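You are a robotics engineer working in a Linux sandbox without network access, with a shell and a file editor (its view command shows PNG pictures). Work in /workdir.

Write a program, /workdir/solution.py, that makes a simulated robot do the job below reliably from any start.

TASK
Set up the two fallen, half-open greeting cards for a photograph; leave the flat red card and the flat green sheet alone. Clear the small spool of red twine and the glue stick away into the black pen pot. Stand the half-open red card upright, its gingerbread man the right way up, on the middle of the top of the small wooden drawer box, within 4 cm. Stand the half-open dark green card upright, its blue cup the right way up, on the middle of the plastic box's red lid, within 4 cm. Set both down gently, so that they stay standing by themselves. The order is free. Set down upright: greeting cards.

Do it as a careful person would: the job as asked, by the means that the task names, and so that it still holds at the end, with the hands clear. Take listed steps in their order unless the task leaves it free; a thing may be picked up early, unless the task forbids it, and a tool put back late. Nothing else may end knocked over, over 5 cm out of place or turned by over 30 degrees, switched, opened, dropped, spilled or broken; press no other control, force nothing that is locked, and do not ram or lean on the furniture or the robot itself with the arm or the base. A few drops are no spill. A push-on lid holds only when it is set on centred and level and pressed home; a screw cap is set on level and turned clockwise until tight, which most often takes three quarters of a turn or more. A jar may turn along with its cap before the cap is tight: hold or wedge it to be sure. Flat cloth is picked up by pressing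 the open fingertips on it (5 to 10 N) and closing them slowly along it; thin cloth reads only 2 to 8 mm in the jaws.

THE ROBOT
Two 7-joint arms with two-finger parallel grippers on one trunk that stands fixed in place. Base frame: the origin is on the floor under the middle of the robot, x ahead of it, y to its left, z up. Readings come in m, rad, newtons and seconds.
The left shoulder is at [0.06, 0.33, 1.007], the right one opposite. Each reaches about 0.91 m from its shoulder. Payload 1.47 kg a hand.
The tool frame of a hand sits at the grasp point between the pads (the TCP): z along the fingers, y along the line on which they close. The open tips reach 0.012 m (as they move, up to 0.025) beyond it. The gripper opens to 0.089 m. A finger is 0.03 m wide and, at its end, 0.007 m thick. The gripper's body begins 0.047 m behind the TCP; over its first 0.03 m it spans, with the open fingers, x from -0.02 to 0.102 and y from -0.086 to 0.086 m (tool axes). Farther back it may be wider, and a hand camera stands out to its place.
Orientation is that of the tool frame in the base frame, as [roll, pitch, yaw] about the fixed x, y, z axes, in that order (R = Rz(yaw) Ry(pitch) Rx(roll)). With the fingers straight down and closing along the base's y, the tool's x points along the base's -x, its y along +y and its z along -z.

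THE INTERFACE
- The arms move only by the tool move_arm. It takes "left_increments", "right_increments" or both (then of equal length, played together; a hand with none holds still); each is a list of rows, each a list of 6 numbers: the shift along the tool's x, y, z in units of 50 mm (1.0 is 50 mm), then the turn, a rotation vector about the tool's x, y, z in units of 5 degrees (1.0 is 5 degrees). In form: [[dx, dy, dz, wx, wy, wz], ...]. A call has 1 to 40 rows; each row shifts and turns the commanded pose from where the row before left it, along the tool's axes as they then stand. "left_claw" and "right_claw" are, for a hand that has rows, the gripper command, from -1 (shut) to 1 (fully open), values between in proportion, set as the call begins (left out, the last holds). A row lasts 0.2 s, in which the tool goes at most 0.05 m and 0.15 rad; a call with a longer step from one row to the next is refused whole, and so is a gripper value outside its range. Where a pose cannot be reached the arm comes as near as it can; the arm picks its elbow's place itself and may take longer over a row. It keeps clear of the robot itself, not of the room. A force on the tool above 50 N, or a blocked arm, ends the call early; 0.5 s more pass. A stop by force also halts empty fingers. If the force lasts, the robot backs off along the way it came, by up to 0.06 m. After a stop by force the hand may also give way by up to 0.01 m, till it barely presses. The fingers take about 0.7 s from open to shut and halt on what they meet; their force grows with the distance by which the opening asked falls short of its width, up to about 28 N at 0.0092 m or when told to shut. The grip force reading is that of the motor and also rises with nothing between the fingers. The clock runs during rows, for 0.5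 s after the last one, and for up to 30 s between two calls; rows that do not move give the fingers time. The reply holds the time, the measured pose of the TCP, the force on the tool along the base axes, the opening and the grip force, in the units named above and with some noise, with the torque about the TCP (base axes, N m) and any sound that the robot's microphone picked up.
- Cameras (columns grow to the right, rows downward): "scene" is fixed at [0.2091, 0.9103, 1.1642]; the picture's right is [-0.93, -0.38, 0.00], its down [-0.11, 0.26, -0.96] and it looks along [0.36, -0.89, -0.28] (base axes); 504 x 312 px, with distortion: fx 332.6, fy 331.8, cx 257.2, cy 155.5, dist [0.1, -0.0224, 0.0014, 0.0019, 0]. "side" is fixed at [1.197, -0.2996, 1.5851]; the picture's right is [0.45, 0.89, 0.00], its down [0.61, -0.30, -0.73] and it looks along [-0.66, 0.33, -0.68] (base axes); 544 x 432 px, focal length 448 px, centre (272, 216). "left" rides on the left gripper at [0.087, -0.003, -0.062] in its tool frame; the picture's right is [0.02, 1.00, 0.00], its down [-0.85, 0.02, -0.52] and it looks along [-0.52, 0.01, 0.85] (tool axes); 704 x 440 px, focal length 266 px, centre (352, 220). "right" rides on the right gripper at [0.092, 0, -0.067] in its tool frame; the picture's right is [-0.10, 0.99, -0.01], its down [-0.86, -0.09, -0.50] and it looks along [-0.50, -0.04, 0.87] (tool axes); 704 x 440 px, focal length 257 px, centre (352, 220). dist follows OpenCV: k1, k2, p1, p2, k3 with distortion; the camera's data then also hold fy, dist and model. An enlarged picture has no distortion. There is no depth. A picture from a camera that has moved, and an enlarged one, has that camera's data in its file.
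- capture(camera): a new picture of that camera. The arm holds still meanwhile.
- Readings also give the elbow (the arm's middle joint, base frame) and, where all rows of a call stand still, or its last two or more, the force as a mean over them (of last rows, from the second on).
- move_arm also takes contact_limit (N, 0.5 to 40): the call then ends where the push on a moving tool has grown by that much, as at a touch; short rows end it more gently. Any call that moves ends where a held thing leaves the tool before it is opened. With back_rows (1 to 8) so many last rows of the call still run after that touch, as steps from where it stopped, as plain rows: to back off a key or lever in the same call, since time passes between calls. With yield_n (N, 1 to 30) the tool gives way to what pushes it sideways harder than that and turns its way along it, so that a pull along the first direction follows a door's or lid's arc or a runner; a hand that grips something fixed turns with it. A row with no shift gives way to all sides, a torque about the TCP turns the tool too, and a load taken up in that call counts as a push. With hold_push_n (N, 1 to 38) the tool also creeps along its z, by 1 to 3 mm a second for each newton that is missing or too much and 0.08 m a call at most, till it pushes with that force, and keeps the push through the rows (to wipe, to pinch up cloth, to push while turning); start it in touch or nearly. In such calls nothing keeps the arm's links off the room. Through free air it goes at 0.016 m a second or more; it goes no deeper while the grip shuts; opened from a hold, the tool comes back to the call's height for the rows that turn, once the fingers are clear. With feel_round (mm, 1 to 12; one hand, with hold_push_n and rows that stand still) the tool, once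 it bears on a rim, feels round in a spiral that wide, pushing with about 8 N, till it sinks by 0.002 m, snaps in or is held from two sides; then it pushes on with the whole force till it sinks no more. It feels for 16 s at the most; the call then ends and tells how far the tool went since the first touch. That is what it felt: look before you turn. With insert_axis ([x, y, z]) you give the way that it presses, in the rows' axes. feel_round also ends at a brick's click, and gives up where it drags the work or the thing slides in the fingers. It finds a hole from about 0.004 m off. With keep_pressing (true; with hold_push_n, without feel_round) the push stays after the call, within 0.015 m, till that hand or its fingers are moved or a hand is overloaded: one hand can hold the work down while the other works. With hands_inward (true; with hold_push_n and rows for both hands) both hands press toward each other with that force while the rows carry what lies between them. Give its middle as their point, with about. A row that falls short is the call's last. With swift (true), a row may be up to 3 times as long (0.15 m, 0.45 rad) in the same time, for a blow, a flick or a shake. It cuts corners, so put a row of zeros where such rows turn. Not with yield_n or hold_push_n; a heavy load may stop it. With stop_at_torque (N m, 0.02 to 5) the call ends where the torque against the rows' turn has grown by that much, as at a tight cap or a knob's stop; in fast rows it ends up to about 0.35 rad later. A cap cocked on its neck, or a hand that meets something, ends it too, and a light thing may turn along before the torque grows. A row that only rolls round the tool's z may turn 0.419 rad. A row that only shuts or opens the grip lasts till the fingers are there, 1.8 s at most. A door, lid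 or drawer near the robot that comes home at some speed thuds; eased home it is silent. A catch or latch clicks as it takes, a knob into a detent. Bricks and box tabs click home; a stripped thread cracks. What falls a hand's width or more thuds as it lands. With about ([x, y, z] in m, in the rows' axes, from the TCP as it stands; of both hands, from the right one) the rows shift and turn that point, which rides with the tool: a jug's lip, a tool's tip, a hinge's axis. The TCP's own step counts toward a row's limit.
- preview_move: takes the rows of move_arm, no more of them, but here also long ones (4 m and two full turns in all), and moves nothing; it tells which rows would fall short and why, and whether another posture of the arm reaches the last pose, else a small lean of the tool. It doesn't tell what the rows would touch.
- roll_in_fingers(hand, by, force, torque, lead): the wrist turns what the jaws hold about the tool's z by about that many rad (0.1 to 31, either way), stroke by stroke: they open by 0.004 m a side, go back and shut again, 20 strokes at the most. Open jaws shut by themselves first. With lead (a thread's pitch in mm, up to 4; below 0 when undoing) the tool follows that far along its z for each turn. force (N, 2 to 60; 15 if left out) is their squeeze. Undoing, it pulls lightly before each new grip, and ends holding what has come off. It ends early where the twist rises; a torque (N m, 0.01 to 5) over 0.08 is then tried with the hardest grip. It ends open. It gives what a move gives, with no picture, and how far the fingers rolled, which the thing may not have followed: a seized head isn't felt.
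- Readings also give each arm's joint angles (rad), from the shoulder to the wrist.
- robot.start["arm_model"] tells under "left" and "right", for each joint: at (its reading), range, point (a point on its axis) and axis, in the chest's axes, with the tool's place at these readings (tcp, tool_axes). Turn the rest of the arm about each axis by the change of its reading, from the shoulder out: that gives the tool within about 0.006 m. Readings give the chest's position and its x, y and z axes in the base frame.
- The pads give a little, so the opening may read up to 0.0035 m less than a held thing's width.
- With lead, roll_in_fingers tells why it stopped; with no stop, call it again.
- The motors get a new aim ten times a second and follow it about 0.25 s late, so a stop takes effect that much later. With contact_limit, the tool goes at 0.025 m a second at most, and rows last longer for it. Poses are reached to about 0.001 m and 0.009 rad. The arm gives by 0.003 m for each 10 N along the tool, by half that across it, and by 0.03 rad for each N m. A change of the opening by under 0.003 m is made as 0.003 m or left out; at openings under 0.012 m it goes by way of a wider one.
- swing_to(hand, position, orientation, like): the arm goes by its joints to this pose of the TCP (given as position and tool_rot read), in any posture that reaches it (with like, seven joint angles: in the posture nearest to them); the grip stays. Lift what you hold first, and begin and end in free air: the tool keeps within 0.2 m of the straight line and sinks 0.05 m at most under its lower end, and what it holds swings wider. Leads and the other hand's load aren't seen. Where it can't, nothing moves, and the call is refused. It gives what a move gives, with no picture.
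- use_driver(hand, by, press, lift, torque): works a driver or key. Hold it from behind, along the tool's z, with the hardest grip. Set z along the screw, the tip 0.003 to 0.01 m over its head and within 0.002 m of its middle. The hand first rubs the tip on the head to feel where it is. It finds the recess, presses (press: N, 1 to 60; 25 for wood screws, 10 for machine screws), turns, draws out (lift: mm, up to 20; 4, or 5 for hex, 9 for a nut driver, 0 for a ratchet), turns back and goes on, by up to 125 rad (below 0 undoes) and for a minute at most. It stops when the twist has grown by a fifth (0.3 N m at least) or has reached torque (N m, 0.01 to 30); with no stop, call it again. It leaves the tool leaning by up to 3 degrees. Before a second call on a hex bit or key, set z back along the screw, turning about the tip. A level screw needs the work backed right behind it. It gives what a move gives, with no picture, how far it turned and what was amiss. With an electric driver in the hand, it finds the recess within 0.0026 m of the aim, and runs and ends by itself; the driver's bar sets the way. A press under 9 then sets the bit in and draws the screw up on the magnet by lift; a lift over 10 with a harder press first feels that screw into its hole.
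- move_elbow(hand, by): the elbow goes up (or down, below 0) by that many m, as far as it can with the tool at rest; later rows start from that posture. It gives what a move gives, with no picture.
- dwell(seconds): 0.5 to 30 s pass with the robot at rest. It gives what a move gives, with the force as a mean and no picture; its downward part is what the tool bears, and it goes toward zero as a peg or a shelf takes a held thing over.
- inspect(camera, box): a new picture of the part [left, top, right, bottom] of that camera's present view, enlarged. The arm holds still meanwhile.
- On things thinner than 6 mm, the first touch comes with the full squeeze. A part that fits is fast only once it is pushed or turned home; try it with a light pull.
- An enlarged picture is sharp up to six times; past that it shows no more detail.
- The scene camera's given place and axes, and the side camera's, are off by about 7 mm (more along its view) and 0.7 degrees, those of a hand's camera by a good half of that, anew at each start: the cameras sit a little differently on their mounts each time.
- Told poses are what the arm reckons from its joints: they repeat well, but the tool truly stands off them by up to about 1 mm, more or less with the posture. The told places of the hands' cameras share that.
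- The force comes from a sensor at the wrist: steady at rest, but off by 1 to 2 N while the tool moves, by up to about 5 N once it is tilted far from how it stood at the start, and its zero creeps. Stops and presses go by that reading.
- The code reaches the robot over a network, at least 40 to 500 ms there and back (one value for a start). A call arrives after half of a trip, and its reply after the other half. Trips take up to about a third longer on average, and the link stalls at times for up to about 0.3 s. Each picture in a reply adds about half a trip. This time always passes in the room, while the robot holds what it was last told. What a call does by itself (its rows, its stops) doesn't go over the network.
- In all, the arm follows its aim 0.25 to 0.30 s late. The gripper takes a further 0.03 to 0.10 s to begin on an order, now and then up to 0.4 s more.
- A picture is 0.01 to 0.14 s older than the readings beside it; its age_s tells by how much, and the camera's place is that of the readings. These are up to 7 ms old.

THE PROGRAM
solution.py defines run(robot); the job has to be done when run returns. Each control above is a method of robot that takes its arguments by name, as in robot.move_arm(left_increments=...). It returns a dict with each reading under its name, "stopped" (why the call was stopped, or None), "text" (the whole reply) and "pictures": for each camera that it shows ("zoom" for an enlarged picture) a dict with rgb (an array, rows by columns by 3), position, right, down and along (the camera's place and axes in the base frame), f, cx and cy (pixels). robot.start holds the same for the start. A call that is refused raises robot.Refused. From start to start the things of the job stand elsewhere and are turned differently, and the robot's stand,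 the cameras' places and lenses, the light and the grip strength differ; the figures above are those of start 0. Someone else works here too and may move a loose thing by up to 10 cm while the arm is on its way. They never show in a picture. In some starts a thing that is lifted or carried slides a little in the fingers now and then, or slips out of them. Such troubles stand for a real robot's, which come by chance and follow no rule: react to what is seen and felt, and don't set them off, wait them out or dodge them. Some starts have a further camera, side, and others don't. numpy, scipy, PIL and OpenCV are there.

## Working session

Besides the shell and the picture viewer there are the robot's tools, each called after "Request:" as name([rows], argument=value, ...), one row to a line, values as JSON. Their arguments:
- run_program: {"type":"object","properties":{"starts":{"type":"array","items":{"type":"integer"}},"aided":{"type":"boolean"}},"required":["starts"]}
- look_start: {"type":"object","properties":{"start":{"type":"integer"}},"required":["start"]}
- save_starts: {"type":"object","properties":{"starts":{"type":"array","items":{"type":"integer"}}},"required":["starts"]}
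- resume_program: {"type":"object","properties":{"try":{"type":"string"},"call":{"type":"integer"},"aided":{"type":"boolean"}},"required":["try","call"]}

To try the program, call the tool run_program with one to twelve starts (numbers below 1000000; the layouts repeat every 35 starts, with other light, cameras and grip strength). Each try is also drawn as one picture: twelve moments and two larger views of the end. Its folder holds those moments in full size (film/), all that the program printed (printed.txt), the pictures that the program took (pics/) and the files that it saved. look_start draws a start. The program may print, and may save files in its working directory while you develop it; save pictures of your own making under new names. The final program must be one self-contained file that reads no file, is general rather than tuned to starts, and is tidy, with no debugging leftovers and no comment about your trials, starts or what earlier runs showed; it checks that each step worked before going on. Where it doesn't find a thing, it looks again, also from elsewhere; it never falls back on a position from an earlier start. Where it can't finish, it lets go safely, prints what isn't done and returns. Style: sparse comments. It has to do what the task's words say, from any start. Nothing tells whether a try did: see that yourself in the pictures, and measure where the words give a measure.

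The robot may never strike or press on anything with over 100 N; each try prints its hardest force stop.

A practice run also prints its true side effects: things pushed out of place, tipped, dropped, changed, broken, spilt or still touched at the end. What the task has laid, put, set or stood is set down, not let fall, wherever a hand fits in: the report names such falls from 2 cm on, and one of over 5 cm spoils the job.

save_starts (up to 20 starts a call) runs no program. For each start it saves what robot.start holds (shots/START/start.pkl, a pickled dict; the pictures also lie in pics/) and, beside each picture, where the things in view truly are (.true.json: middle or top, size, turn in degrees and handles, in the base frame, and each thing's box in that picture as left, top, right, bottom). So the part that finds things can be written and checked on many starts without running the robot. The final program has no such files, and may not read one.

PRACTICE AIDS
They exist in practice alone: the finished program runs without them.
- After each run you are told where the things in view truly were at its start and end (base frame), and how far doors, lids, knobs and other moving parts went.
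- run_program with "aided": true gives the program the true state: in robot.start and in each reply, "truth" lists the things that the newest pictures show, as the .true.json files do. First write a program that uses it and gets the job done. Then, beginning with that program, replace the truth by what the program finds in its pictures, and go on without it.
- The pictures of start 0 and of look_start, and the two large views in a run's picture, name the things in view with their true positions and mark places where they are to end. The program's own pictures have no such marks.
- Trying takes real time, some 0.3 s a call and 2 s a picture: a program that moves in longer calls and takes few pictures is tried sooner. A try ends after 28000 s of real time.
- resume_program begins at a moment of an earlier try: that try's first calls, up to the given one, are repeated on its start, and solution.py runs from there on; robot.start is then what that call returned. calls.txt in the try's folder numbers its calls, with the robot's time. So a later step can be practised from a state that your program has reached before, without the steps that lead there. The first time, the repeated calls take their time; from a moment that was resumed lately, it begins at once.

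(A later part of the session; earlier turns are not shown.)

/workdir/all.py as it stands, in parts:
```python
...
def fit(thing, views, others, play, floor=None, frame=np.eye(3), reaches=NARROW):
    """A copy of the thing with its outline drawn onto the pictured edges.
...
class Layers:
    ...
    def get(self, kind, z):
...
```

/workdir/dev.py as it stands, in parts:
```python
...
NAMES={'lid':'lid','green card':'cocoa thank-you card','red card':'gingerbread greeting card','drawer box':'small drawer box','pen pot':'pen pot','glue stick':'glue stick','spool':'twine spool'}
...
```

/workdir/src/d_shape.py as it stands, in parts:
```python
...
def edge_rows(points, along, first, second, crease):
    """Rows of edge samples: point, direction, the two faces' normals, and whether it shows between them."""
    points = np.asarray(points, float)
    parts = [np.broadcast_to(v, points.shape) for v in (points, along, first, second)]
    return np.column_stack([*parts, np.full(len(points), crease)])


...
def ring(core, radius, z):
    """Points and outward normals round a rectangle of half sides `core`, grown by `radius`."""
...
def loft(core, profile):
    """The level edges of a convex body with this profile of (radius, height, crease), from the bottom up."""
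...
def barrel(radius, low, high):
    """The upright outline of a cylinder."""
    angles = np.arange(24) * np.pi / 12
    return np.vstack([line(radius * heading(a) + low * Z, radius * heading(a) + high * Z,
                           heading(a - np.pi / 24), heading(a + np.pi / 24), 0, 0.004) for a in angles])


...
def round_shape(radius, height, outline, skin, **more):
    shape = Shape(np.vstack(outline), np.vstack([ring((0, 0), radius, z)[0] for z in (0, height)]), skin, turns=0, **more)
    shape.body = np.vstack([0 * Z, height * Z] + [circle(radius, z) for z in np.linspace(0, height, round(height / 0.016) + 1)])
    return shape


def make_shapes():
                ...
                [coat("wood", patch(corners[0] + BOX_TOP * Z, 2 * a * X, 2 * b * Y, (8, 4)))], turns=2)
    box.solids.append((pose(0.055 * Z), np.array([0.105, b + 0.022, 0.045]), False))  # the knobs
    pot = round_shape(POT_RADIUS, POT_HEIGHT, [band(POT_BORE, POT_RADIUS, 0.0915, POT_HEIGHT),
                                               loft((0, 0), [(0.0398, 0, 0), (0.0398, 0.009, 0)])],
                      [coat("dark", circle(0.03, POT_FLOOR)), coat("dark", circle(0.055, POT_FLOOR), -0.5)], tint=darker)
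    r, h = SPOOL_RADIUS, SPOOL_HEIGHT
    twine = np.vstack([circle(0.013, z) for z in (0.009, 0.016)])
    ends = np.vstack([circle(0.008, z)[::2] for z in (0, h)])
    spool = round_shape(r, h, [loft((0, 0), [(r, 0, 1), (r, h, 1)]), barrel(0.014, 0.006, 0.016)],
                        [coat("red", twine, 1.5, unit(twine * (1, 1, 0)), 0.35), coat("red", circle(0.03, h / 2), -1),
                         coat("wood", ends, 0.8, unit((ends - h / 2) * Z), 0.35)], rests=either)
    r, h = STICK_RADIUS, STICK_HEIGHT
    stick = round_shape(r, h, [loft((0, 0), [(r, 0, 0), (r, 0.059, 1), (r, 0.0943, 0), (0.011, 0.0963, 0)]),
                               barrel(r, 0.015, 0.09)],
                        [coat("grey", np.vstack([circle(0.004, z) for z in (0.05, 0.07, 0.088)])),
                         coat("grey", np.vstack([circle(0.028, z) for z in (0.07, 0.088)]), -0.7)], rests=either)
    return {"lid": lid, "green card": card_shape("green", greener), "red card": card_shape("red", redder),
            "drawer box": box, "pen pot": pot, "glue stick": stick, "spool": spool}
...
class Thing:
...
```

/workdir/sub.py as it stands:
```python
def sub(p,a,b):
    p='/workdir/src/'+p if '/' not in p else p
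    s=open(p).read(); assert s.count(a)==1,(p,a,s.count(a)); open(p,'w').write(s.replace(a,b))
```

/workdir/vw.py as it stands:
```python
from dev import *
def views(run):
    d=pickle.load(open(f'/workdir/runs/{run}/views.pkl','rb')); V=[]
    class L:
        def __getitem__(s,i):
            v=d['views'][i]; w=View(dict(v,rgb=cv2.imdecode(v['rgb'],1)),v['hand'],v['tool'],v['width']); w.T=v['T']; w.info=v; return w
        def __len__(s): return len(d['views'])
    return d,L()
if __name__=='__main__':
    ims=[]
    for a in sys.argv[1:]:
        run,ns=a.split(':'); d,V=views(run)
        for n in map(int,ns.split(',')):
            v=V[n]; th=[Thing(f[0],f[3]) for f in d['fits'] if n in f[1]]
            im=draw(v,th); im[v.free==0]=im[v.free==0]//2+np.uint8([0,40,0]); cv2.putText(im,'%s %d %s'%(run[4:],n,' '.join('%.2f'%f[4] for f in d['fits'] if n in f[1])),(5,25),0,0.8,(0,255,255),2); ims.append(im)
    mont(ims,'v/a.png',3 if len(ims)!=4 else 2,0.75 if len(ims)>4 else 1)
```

View /workdir/v/a.png

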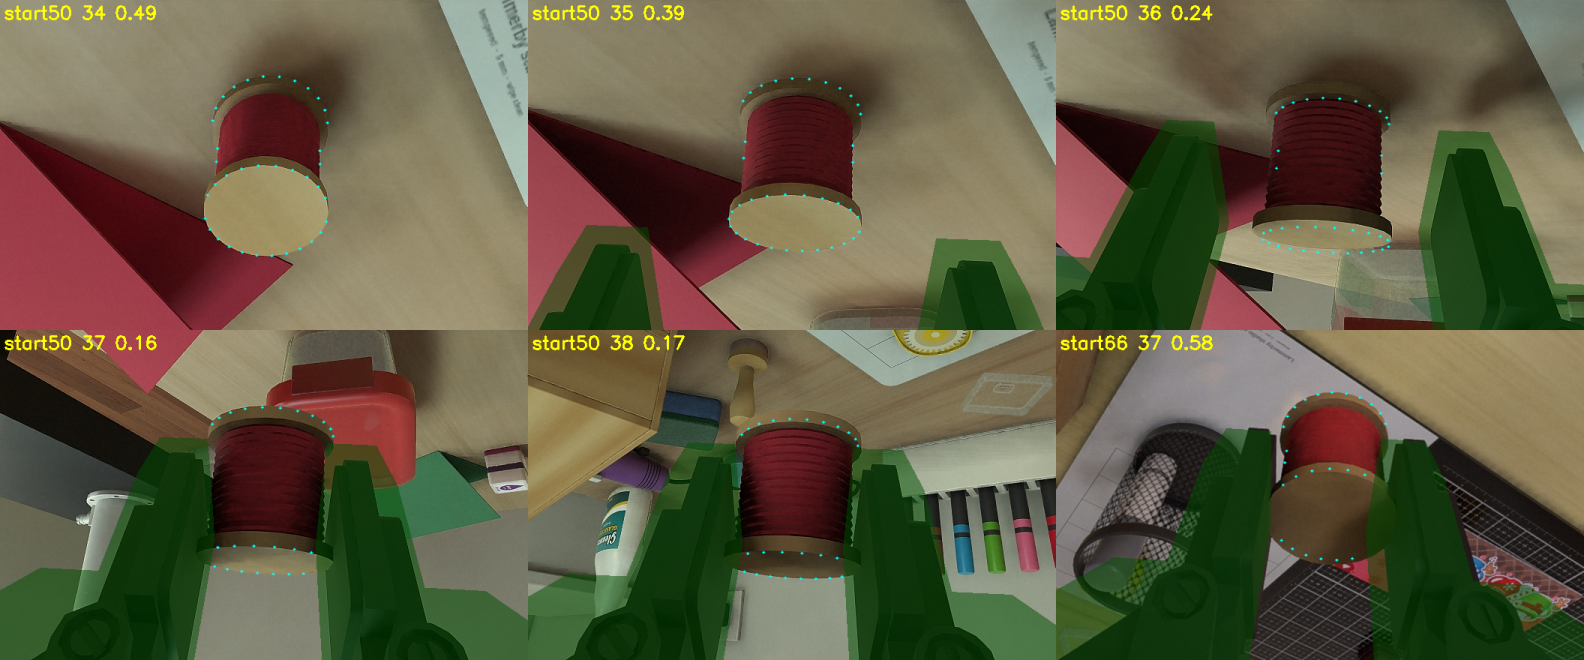

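```bash
cd /workdir && cat > t25.py <<'E'
# refit recorded spool fits with the current model, starting from the recorded start pose
from vw import *
import dev
E={1:[],2:[]}
for run in sorted(glob.glob('runs/02[1-4]_*')):
    d,V=views(run[5:])
    for name,ns,T0,T1,sc in d['fits']:
        if name!='spool' or len(ns)>2: continue
        info=d['views'][ns[-1]]; t=info['truth'].get(NAMES[name])
        if not t: continue
        th=Thing(name,T0); c=np.array(t['centre'])
        if np.linalg.norm(th.centre-c)>0.008 or abs(np.degrees(np.arccos(abs(T0[2,2])))-min(t['tilt'],180-t['tilt']))>15: continue
        vs=[V[n] for n in ns]; others=[Thing(n,T) for n,T in info['things'].items() if n!=name]
        if 'spool' in info['held']: k='held'; f=fit(th,vs,[],(0.004, 0.0005, 0.006, 0.005, 0.1, 0.005),frame=info['tool'][:3,:3])
        elif len(ns)==1: k='sees'; f=fit(th,vs,others,(0.006, 0.006, 0.0005, 0.005, 0.005, 0.08))
        else: k='two'; f=fit(th,vs,others,(0.01,0.01,0.003,0.01,0.01,0.2))
        E.setdefault(k,[]).append((1e3*np.linalg.norm(f.centre-c),f.support,f.score))
for k in ('two','sees','held'):
    e=np.array(E[k]); print(k,len(e),'err',np.percentile(e[:,0],[50,90,97,100]).round(1),'support',np.percentile(e[:,1],[0,5,50]).round(2),'score',np.percentile(e[:,2],[0,5,50]).round(2))
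E
timeout 280 python t25.py; python - <<'E'
from sub import sub
sub('d_shape.py','''    spool = round_shape(r, h, [loft((0, 0), [(r, 0, 1), (r, h, 1)]), barrel(0.014, 0.006, 0.016)],
''','''    seams = [edge_rows(p, np.cross(Z, n), n, n, 1) for p, n in (ring((0, 0), 0.015, z) for z in (0.003, h - 0.003))]
    spool = round_shape(r, h, [loft((0, 0), [(r, 0, 1), (r, h, 1)]), barrel(0.014, 0.006, 0.016), *seams],
''')
E
timeout 280 python t25.py
```

```text
Traceback (most recent call last):
  File "/workdir/t25.py", line 6, in <module>
    d,V=views(run[5:])
        ~~~~~^^^^^^^^^
  File "/workdir/vw.py", line 3, in views
    d=pickle.load(open(f'/workdir/runs/{run}/views.pkl','rb')); V=[]
                  ~~~~^^^^^^^^^^^^^^^^^^^^^^^^^^^^^^^^^^^^^^^
FileNotFoundError: [Errno 2] No such file or directory: '/workdir/runs/021_start13/views.pkl'
Traceback (most recent call last):
  File "/workdir/t25.py", line 6, in <module>
    d,V=views(run[5:])
        ~~~~~^^^^^^^^^
  File "/workdir/vw.py", line 3, in views
    d=pickle.load(open(f'/workdir/runs/{run}/views.pkl','rb')); V=[]
                  ~~~~^^^^^^^^^^^^^^^^^^^^^^^^^^^^^^^^^^^^^^^
FileNotFoundError: [Errno 2] No such file or directory: '/workdir/runs/021_start13/views.pkl'
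```

```bash
cd /workdir && sed -i "s#glob.glob('runs/02\[1-4\]_\*'))#f[:-10] for f in glob.glob('runs/02[1-9]_*/views.pkl'))#" t25.py && sed -i "s/^import dev/if len(sys.argv)>1: SHAPES['spool'].outline=SHAPES['spool'].outline[:-48]/" t25.py && (timeout 280 python t25.py old > /tmp/a.txt & timeout 280 python t25.py > /tmp/b.txt; wait); cat /tmp/a.txt /tmp/b.txt; ls runs/021_start13; du -sh runs
```

```text
two 52 err [0.8 2.  3.8 7.5] support [0.34 0.51 0.61] score [0.   0.05 0.55]
sees 81 err [ 0.9  1.7  2.1 10.6] support [0.37 0.42 0.51] score [0.21 0.28 0.41]
held 78 err [1.6 2.7 5.6 8.6] support [0.31 0.4  0.55] score [0.16 0.29 0.47]
two 52 err [0.9 2.1 3.9 5.4] support [0.31 0.53 0.59] score [0.   0.05 0.56]
sees 81 err [0.9 1.9 2.3 2.8] support [0.37 0.42 0.51] score [0.2  0.28 0.42]
held 78 err [1.5 2.7 4.2 6.3] support [0.34 0.42 0.55] score [0.16 0.28 0.51]
calls.txt
film
film.png
log.txt
pics
printed.txt
solution.py
2.6G	runs
```

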